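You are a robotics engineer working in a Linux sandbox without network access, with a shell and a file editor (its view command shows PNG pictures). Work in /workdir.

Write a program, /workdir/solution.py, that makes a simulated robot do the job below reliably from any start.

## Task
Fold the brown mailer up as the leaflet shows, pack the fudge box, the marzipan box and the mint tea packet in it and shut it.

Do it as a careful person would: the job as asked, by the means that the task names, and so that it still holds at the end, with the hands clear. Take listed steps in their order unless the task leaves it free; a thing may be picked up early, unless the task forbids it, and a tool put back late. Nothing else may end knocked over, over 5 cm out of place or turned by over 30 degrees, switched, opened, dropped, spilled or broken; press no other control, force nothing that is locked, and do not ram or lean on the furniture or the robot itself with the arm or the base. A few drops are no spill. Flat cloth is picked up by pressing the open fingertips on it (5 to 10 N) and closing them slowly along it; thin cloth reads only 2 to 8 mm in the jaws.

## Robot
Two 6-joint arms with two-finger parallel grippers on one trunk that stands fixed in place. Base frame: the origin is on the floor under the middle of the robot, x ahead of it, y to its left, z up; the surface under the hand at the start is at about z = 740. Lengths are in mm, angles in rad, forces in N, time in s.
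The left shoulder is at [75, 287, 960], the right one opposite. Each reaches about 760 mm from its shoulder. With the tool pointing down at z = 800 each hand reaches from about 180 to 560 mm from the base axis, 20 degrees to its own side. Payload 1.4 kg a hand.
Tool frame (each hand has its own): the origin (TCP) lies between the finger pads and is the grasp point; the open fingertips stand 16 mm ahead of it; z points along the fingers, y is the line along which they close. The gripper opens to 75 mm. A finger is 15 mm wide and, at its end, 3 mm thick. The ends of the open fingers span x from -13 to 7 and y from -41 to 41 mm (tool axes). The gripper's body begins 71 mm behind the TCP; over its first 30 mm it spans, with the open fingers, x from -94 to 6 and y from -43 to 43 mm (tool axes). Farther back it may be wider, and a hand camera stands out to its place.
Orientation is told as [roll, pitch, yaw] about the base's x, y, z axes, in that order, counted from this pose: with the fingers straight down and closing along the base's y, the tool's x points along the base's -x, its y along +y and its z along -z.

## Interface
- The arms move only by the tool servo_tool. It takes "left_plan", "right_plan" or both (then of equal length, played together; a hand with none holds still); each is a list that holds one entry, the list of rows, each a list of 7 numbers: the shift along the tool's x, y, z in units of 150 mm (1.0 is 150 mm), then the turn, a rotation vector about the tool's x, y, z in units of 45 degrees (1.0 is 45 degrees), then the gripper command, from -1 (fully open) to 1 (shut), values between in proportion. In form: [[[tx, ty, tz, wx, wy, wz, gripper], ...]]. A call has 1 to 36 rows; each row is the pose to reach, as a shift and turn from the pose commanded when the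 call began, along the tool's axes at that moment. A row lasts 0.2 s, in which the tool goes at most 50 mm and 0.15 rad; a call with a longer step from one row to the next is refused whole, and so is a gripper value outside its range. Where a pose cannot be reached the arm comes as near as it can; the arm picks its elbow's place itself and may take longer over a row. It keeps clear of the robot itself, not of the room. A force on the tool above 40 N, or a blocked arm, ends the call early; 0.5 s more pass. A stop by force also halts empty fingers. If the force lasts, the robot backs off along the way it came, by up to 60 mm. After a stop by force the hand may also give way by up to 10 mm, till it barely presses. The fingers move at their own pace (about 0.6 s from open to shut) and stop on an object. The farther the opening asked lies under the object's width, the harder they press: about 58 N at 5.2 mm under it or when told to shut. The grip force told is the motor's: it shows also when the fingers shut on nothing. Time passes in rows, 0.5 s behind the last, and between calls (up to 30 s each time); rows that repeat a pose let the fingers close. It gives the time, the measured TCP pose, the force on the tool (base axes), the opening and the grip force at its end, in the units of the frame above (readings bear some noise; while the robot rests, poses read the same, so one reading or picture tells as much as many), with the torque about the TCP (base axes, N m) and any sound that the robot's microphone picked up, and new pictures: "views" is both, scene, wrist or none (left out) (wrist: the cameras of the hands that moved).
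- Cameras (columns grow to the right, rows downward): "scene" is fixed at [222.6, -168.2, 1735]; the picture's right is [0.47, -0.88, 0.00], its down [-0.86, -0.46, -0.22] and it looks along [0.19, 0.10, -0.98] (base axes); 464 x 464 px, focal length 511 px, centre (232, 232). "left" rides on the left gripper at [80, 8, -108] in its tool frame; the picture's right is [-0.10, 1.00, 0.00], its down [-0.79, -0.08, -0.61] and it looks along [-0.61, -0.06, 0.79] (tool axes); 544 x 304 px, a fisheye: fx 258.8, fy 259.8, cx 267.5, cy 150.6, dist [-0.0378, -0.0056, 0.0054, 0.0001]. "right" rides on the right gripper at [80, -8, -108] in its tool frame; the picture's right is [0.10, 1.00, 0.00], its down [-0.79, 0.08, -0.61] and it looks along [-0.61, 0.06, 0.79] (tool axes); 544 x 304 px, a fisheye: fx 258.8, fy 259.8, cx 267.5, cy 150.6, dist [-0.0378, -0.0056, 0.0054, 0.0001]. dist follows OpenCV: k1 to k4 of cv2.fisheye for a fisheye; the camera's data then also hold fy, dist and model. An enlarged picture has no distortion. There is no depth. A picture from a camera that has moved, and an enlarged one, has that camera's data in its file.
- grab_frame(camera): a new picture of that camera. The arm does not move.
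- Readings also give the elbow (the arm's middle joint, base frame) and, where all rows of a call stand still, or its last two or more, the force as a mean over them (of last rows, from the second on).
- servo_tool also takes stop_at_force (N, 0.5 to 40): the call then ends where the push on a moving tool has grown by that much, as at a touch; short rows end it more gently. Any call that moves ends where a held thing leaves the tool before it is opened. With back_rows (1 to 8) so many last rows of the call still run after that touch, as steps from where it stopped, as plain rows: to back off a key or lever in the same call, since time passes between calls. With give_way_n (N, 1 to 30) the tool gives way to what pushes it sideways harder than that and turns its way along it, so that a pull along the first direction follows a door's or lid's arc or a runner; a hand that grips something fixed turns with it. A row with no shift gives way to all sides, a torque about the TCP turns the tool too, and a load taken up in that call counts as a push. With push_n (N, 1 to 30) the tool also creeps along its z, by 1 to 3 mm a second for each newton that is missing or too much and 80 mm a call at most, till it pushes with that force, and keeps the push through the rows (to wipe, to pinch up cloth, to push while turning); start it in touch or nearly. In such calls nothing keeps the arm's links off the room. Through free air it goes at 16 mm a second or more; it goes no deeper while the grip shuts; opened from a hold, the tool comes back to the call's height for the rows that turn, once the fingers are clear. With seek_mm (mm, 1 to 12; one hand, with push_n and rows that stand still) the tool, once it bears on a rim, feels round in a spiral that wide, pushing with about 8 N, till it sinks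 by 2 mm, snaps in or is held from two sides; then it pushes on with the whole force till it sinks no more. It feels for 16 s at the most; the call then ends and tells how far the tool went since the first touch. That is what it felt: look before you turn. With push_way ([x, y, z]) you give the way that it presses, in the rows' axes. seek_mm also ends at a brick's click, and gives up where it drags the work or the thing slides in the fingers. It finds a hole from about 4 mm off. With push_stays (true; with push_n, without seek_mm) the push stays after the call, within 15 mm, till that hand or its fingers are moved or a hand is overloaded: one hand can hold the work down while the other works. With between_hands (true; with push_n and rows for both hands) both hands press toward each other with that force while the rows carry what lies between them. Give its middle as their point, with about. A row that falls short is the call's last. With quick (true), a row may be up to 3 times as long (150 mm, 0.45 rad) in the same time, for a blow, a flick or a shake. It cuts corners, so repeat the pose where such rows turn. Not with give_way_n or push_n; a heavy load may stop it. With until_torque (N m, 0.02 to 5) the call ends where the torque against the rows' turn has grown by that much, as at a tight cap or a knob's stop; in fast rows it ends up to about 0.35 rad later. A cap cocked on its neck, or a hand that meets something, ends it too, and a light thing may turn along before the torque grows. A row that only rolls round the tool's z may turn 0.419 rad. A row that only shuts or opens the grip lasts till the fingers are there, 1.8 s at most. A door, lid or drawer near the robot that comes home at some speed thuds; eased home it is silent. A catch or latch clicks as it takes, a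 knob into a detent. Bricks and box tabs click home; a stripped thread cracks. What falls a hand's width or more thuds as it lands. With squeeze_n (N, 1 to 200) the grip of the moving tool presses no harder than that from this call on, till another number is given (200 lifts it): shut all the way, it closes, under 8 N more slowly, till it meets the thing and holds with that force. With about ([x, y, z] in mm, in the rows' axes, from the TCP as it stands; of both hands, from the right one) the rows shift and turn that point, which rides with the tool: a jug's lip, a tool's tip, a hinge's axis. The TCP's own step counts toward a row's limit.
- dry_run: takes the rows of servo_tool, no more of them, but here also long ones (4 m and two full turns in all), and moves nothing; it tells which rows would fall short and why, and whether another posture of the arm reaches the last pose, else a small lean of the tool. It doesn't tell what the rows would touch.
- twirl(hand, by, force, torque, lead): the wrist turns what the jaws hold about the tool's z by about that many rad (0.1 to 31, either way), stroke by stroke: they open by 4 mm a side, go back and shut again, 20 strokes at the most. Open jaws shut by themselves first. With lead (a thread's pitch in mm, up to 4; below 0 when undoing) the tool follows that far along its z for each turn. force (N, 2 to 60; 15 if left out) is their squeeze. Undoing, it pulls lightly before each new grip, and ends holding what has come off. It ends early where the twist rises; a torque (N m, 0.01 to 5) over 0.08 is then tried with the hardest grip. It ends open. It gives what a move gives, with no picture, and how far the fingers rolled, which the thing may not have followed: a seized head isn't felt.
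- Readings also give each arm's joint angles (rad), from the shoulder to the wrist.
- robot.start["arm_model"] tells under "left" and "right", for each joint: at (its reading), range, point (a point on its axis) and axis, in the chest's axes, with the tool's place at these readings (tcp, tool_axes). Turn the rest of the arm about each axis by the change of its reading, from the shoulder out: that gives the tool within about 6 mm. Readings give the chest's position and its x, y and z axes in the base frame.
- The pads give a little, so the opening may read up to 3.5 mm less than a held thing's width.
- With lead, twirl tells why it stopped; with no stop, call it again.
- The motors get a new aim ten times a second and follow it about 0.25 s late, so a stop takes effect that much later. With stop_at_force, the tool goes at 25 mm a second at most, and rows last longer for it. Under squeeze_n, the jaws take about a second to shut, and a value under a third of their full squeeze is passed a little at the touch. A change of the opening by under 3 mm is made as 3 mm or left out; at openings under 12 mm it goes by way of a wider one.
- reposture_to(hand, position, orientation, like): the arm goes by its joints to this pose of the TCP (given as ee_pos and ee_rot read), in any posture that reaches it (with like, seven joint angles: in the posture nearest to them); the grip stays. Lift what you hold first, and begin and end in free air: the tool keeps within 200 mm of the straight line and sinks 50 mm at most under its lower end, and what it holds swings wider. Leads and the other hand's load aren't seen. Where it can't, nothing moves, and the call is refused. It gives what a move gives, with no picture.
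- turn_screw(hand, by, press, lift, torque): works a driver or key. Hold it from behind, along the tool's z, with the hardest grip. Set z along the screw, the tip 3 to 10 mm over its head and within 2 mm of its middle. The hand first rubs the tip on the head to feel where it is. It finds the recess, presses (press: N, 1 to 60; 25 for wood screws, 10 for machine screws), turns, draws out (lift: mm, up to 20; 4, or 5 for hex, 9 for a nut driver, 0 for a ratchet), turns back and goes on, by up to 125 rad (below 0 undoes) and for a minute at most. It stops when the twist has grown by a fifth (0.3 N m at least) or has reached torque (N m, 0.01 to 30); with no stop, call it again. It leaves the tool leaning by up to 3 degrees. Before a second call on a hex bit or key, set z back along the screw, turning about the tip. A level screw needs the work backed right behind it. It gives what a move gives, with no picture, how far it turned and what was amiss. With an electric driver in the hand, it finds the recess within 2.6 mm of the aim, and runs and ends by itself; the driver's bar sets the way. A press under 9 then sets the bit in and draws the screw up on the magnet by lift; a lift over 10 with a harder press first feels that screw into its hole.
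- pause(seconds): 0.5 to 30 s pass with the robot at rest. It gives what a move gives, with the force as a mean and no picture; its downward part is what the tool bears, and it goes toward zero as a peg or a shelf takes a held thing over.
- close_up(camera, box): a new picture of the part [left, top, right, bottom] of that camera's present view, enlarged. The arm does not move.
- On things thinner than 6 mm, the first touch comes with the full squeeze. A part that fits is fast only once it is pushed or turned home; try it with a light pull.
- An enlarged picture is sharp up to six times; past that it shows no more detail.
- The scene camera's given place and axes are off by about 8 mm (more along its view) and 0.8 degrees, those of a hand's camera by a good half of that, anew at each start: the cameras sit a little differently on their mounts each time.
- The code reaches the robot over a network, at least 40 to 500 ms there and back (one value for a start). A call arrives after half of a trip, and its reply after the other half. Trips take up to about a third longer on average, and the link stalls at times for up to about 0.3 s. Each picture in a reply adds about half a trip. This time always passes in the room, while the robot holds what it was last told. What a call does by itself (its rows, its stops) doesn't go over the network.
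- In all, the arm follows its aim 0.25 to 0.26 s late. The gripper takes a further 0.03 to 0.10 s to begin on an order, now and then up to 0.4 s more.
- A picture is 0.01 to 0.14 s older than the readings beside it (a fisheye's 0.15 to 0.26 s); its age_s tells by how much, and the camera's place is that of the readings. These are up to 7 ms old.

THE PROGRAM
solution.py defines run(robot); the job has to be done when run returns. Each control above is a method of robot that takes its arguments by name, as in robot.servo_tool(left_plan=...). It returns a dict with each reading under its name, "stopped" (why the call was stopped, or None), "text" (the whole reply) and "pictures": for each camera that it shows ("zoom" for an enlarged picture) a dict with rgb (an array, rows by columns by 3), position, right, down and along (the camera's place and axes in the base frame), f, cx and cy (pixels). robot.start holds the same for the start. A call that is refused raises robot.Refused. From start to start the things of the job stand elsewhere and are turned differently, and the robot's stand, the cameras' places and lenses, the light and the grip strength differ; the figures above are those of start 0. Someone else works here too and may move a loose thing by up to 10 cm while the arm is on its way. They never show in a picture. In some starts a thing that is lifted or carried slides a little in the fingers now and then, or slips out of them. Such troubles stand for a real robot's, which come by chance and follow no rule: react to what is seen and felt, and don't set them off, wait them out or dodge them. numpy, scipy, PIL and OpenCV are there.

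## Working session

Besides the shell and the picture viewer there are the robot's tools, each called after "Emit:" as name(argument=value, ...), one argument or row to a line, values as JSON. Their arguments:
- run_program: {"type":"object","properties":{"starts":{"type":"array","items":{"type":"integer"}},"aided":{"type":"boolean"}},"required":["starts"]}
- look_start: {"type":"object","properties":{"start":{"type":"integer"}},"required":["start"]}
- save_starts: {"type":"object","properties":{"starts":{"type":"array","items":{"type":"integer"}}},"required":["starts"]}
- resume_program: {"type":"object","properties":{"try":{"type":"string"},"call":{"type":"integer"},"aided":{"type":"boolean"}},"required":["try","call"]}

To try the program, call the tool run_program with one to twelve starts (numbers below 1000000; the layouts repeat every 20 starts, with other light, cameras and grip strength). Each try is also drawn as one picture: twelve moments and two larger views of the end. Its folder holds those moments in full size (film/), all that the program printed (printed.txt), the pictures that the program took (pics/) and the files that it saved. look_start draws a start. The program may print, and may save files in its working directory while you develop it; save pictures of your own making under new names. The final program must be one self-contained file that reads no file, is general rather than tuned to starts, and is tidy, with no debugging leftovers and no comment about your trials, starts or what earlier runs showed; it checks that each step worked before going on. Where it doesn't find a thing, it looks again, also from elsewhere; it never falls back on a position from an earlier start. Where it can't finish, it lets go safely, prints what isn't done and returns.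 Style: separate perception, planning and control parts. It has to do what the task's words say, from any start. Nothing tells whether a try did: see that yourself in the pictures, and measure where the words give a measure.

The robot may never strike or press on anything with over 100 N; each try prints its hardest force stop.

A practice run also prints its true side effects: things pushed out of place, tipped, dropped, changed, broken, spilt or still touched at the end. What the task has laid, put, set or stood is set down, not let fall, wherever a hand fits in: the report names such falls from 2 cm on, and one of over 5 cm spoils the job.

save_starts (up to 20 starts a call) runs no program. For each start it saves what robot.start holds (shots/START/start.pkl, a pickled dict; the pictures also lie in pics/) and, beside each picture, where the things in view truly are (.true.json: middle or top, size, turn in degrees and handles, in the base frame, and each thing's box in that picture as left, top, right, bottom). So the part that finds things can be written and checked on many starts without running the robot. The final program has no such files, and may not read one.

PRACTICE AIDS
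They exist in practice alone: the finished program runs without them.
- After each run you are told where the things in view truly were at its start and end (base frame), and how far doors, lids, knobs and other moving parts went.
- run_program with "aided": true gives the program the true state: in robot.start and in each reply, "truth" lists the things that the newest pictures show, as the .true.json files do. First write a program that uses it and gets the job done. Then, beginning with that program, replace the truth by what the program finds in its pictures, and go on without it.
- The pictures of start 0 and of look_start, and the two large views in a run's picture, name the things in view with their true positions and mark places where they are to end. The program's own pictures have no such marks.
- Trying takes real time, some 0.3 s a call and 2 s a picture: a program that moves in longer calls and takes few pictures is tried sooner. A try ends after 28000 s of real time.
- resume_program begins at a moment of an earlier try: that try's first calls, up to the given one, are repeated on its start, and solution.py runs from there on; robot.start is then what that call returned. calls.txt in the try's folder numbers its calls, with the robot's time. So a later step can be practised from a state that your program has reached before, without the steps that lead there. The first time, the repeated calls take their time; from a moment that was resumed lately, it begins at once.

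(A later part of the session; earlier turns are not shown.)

```bash
cd /workdir; ls; wc -l src/*.py dev/*.py
```

```text
dev
lg
mk.sh
pics
runs
shots
solution.py
src
start0
tmp
   91 src/a_geometry.py
   67 src/b_mailer.py
   93 src/c_arm.py
   97 src/d_control.py
    4 dev/e1.py
    9 dev/e_lift.py
   59 dev/exp.py
   29 dev/lib.py
  200 dev/plan.py
  267 dev/x0.py
  916 total
```

```bash
cd /workdir; cat src/a_geometry.py src/b_mailer.py src/c_arm.py src/d_control.py
```

```text
"""Fold the brown mailer, pack three things in it and shut it.

Lengths are in mm, forces in N and angles in degrees unless a name says otherwise.
A pose is a 4 x 4 matrix.
"""
import cv2
import numpy as np
from scipy import ndimage
from scipy.spatial.transform import Rotation

# ---------------------------------------------------------------- geometry

X, Y, UP = np.eye(3)
TABLE_Z = 740.0
FINGERS_DOWN = np.diag([-1.0, 1.0, -1.0])
SIDE = {"left": 1, "right": -1}
OTHER = {"left": "right", "right": "left"}


def vec(*values):
    return np.array(values, float)


def unit(v):
    return np.asarray(v, float) / np.linalg.norm(v)


def sin(deg):
    return np.sin(np.radians(deg))


def cos(deg):
    return np.cos(np.radians(deg))


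def wrap(deg, period=360.0):
    return (deg + period / 2) % period - period / 2


def rotation(rotvec):
    return cv2.Rodrigues(np.asarray(rotvec, float))[0]


def rotvec_of(matrix):
    return Rotation.from_matrix(matrix[:3, :3]).as_rotvec()


def pose(matrix=np.eye(3), position=(0, 0, 0)):
    out = np.eye(4)
    out[:3, :3] = matrix
    out[:3, 3] = position
    return out


def shift(*offset):
    return pose(position=np.ravel(offset))


def turn(axis, deg, through=(0, 0, 0)):
    """The motion that turns about a line."""
    matrix = rotation(unit(axis) * np.radians(deg))
    return pose(matrix, through - matrix @ through)


def inverse(t):
    return pose(t[:3, :3].T, -t[:3, :3].T @ t[:3, 3])


def apply(t, points):
    return np.asarray(points, float) @ t[:3, :3].T + t[:3, 3]


def blend(a, b, part):
    matrix = a[:3, :3] @ rotation(part * rotvec_of(a[:3, :3].T @ b[:3, :3]))
    return pose(matrix, a[:3, 3] + part * (b[:3, 3] - a[:3, 3]))


def on_table(x, y, yaw):
    return shift(x, y, TABLE_Z) @ turn(UP, yaw)


def yaw_of(t):
    return np.degrees(np.arctan2(t[1, 0] - t[0, 1], t[0, 0] + t[1, 1]))


def tool_pose(point, along, closing, tool_point=(0, 0, 16)):
    """The tool pose that puts tool_point at point, with the fingers pointing along a direction."""
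    z = unit(along)
    y = unit(closing - z * np.dot(closing, z))
    matrix = np.column_stack([np.cross(y, z), y, z])
    return pose(matrix, point - matrix @ tool_point)


# ---------------------------------------------------------------- the mailer's build
# Mailer axes: u towards the lid, v to the left, z up from the table. Panels are given as they lie flat.

CARD = 3.0
BASE_U, BASE_V = 59.0, 93.2
EAR_V, WING_V = 89.8, 82.4
WALL_TOP_V, INNER_V, SIDE_EDGE_V = 156.2, 163.1, 223.0
FRONT_EDGE_U, LID_U, FLAP_U, FLAP_EDGE_U = -121.0, 122.0, 235.0, 290.0


class Panel:
    """A flat piece of the blank, hinged to its parent along a crease."""

    def __init__(self, parent, crease, outward, outline):
        self.parent = parent
        self.crease = vec(*crease, CARD / 2)
        self.outward = vec(*outward, 0)
        self.axis = np.cross(self.outward, UP)
        self.outline = np.array(outline, float)
        if cv2.contourArea(self.outline.astype(np.float32), True) < 0:
            self.outline = self.outline[::-1]


def both_halves(half):
    return half + [(u, -v) for u, v in reversed(half)]


def build_panels():
    notch = [(FRONT_EDGE_U + 10.5 * sin(a), 10.5 * cos(a)) for a in (0, 36, 72)]
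    panels = {
        "base": Panel(None, (0, 0), (1, 0), both_halves([(-BASE_U, BASE_V), (BASE_U, BASE_V)])),
        "front": Panel("base", (-BASE_U, 0), (-1, 0), both_halves([(-BASE_U, EAR_V), (FRONT_EDGE_U, EAR_V)] + notch)),
        "back": Panel("base", (BASE_U, 0), (1, 0), both_halves([(BASE_U, EAR_V), (LID_U, EAR_V)])),
        "lid": Panel("back", (LID_U, 0), (1, 0), both_halves([(LID_U, WING_V), (FLAP_U, WING_V)])),
        "flap": Panel("lid", (FLAP_U, 0), (1, 0), both_halves([(FLAP_U, 77), (272, 77), (281, 74.5), (287.5, 68),
                                                               (FLAP_EDGE_U, 59)])),
    }
    ear = [(61.5, EAR_V), (61.5, 139), (66, 144), (102.5, 144), (117, 120), (119.5, EAR_V)]
    wing = [(124, WING_V), (130, 100), (150, 122), (174, 135), (213, 135), (229, WING_V)]
    outer = [(-61, BASE_V), (-61, WALL_TOP_V), (61, WALL_TOP_V), (61, BASE_V)]
    top = [(-61, WALL_TOP_V), (-61, INNER_V), (61, INNER_V), (61, WALL_TOP_V)]
    inner = [(-57, INNER_V), (-54, SIDE_EDGE_V), (54, SIDE_EDGE_V), (57, INNER_V)]
    for side, s in SIDE.items():
        for name, parent, crease_u, crease_v, outline in (
                ("front ear", "front", -90, EAR_V, [(-u, v) for u, v in ear]),
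                ("back ear", "back", 90, EAR_V, ear),
                ("wing", "lid", 180, WING_V, wing),
                ("outer", "base", 0, BASE_V, outer),
                ("top", f"{side} outer", 0, WALL_TOP_V, top),
                ("inner", f"{side} top", 0, INNER_V, inner)):
            panels[f"{side} {name}"] = Panel(parent, (crease_u, s * crease_v), (0, s), [(u, s * v) for u, v in outline])
    return panels


PANELS = build_panels()


def folded(name, angles):
    """The motion that takes a panel from flat to its place at these crease angles, in the mailer's axes."""
    t = np.eye(4)
    while PANELS[name].parent:
        panel = PANELS[name]
        t = turn(panel.axis, angles.get(name, 0.0), panel.crease) @ t
        name = panel.parent
    return t


# ---------------------------------------------------------------- the robot's build

JOINTS = [0, 1, 3, 4, 5, 6]
STIFFNESS = vec(320, 320, 320, 15, 15, 10)
TRUNK_FRONT, TRUNK_TOP = 140.0, 862.0
REACH_MARGIN = 0.015
TIP = vec(0, 0, 16)
HAND_BALLS = np.array([(x, s * y, z, radius) for s in (1, -1) for x, y, z, radius in
                       ((-10, 42, -15, 32), (-40, 20, -85, 66), (100, 28, -108, 12), (100, 28, -142, 12))], float)


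class Arm:
    """Kinematics of one arm."""

    def __init__(self, start, hand):
        model = start["arm_model"][hand]
        chest = vec(*start["chest position"])
        self.at = np.array(model["at"], float)[JOINTS]
        self.range = np.array(model["range"], float)[JOINTS]
        self.points = np.array(model["point"], float)[JOINTS] + chest
        self.axes = np.array([unit(model["axis"][j]) for j in JOINTS])
        self.tool = pose(Rotation.from_matrix(np.array(model["tool_axes"], float).T).as_matrix(), model["tcp"] + chest)
        self.home = vec(0, 0, 1, 1, 1, 0) * np.pi / 2
        self.home_tool, points, axes = self.forward(self.home)
        self.signs = np.sign([axes[0, 2], axes[4, 0], axes[5, 2]])
        self.shoulder = points[0]
        wrist = vec(points[5, 0], points[5, 1], points[4, 2])
        self.wrist_in_tool = apply(inverse(self.home_tool), wrist)
        links = np.diff(np.vstack([points[:4], wrist]), axis=0)
        self.links = links[:, 0] + 1j * links[:, 2]

    def forward(self, q):
        """The tool's pose, and each joint's point and axis."""
        t, points, axes = np.eye(4), [], []
        for point, axis, angle in zip(self.points, self.axes, q - self.at):
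            points.append(apply(t, point))
            axes.append(t[:3, :3] @ axis)
            t = t @ turn(axis, np.degrees(angle), point)
        return t @ self.tool, np.array(points), np.array(axes)

    def solve(self, t):
        """The joint angles for a pose, and their least distance (rad) to a limit: below 0 out of reach."""
        wrist = apply(t, self.wrist_in_tool) - self.shoulder
        azimuth = np.arctan2(wrist[1], wrist[0])
        m = rotation(-azimuth * UP) @ t[:3, :3] @ self.home_tool[:3, :3].T
        pitch = np.arctan2(m[0, 2], m[2, 2])
        swing, roll = -np.arcsin(np.clip(m[1, 2], -1, 1)), np.arctan2(m[1, 0], m[1, 1])
        base, upper, fore, last = self.links
        goal = np.hypot(wrist[0], wrist[1]) + 1j * wrist[2] - base - last * np.exp(-1j * pitch)
        bend = (abs(goal) ** 2 - abs(upper) ** 2 - abs(fore) ** 2) / (2 * abs(upper * fore))
        elbow = np.arccos(np.clip(bend, -1, 1)) + np.angle(fore / upper)
        lift = np.angle((upper + fore * np.exp(-1j * elbow)) / goal)
        q = self.home + vec(self.signs[0] * azimuth, lift, elbow, pitch - lift - elbow,
                            self.signs[1] * swing, self.signs[2] * roll)
        return q, min((q - self.range[:, 0]).min(), (self.range[:, 1] - q).min(), 3 * (0.97 - bend))

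    def room(self, t):
        """How far (rad) a pose stays from the joints' limits and from the trunk; below 0 it is out of reach."""
        q, margin = self.solve(t)
        points = np.vstack([apply(t, HAND_BALLS[:, :3]), self.forward(q)[1][3:5]])
        radii = np.r_[HAND_BALLS[:, 3], 59, 49]
        gaps = np.hypot(np.maximum(points[:, 0] - TRUNK_FRONT, 0), np.maximum(points[:, 2] - TRUNK_TOP, 0)) - radii
        return min(margin, gaps.min() / 200)

    def eased(self, t):
        """The pose, leant about the fingertips as little as the reach demands."""
        if self.room(t) > REACH_MARGIN:
            return t
        tip = apply(t, TIP)
        for deg in range(3, 40, 3):
            best = max((turn(vec(cos(way), sin(way), 0), deg, tip) @ t for way in range(0, 360, 45)), key=self.room)
            if self.room(best) > REACH_MARGIN:
                return best
        return t

    def loaded(self, t, force, at, moment):
        """The pose to command so that the soft joints, held at t, exert a force and a moment (N m)."""
        q, _ = self.solve(t)
        here, points, axes = self.forward(q)
        torque = np.cross(axes, at - points) @ force / 1000 + axes @ moment
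        return self.forward(q + torque / STIFFNESS)[0] @ inverse(here) @ t


def hand_corners(width):
    """Corners of the fingers, the gripper's body and its camera, in the tool's axes."""
    finger = [(-7, 0, 16), (6, 0, 16), (-7, 2.5, 16), (6, 2.5, 16), (-38, 7, -17), (6, 7, -17),
              (-55, 14, -38), (-95, 24, -57), (6, 24, -60)]
    fingers = [(x, s * (width / 2 + y), z) for x, y, z in finger for s in (1, -1)]
    body = [(x, y, z) for x in (-100, 6) for y in (-45, 45) for z in (-71, -110)]
    camera = [(x, y, z) for x in (70, 100) for y in (-28, 28) for z in (-108, -142)]
    return np.array(fingers + body + camera, float)


# ---------------------------------------------------------------- control

OPEN = 75.0
SAG = vec(0, 0, 2)
MIRROR = np.diag([1.0, -1.0, 1.0, 1.0])


class Key:
    """A pose of the tool, its opening, and the force and moment (N m) that it is to exert there."""

    def __init__(self, t, width, force=(0, 0, 0), at=None, moment=(0, 0, 0)):
        self.t, self.width = t, width
        self.force, self.moment = vec(*force), vec(*moment)
        self.at = apply(t, (0, 0, 16)) if at is None else vec(*at)

    def moved(self, motion):
        matrix = motion[:3, :3]
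        return Key(motion @ self.t, self.width, matrix @ self.force, apply(motion, self.at), matrix @ self.moment)

    def on_side(self, side):
        """Keys are planned for the left side; the right side gets their mirror image."""
        if side == "left":
            return self
        flip = vec(1, -1, 1)
        return Key(MIRROR @ self.t @ MIRROR, self.width, flip * self.force, flip * self.at, -flip * self.moment)


class Control:
    """Turns key poses into rows for the servo tool and keeps the latest readings."""

    def __init__(self, robot):
        self.robot, self.reading = robot, robot.start
        self.arms = {hand: Arm(robot.start, hand) for hand in SIDE}
        self.aim = {hand: self.measured(hand) for hand in SIDE}
        self.opening = {hand: self.width(hand) for hand in SIDE}

    def measured(self, hand):
        matrix = Rotation.from_euler("xyz", self.reading[hand + "_ee_rot"]).as_matrix() @ FINGERS_DOWN
        return pose(matrix, self.reading[hand + "_ee_pos"])

    def width(self, hand):
        return self.reading[hand + "_width"]

    def force(self, hand):
        return vec(*self.reading[hand + "_wrist_force"])

    def resync(self, hand):
        """In free air the hand rests near its command: what lies beyond the joints' friction is a lost count."""
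        here, aim = self.measured(hand), self.aim[hand]
        off = here[:3, 3] + SAG - aim[:3, 3]
        twist = rotvec_of(here @ inverse(aim))
        self.aim[hand] = pose(rotation(twist - np.clip(twist, -0.012, 0.012)) @ aim[:3, :3],
                              aim[:3, 3] + off - np.clip(off, -1.5, 1.5))

    def rows(self, plans, step, hold):
        """The poses and openings, row by row, that lead each hand through its keys."""
        rows = {hand: [(self.aim[hand], self.opening[hand])] for hand in plans}
        for index in range(max(len(keys) for keys in plans.values())):
            goals, count = {}, 1
            for hand, keys in plans.items():
                key = keys[min(index, len(keys) - 1)]
                arm = self.arms[hand]
                goals[hand] = arm.eased(arm.loaded(key.t, key.force, key.at, key.moment)), key.width
                way = inverse(rows[hand][-1][0]) @ goals[hand][0]
                count = max(count, np.linalg.norm(way[:3, 3]) / step, np.linalg.norm(rotvec_of(way)) / 0.13)
            count = int(np.ceil(count))
            for hand, (goal, width) in goals.items():
                origin = rows[hand][-1][0]
                rows[hand] += [(blend(origin, goal, (k + 1) / count), width) for k in range(count)]
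        return {hand: way[1:] + way[-1:] * hold for hand, way in rows.items()}

    def call(self, rows, **options):
        for hand, way in rows.items():
            ways = [(inverse(self.aim[hand]) @ t, width) for t, width in way]
            options[hand + "_plan"] = [[[*(t[:3, 3] / 150), *(rotvec_of(t) / (np.pi / 4)), 1 - 2 * width / OPEN]
                                        for t, width in ways]]
        self.reading = self.robot.servo_tool(**options)
        short = any("out of reach" in name for name in self.reading)
        for hand, way in rows.items():
            self.aim[hand], self.opening[hand] = way[-1]
            if self.reading["stopped"] or short:
                self.aim[hand] = self.measured(hand)
        return not (self.reading["stopped"] or short)

    def move(self, plans, step=30.0, hold=1, views="none", free=False, **options):
        """Leads the hands through their keys; tells whether they got to the end."""
        rows = self.rows(plans, step, hold)
        count = len(next(iter(rows.values())))
        for first in range(0, count, 36):
            shown = views if first + 36 >= count else "none"
            if not self.call({hand: way[first:first + 36] for hand, way in rows.items()}, views=shown, **options):
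                return False
        for hand in plans if free else ():
            self.resync(hand)
        return True
```

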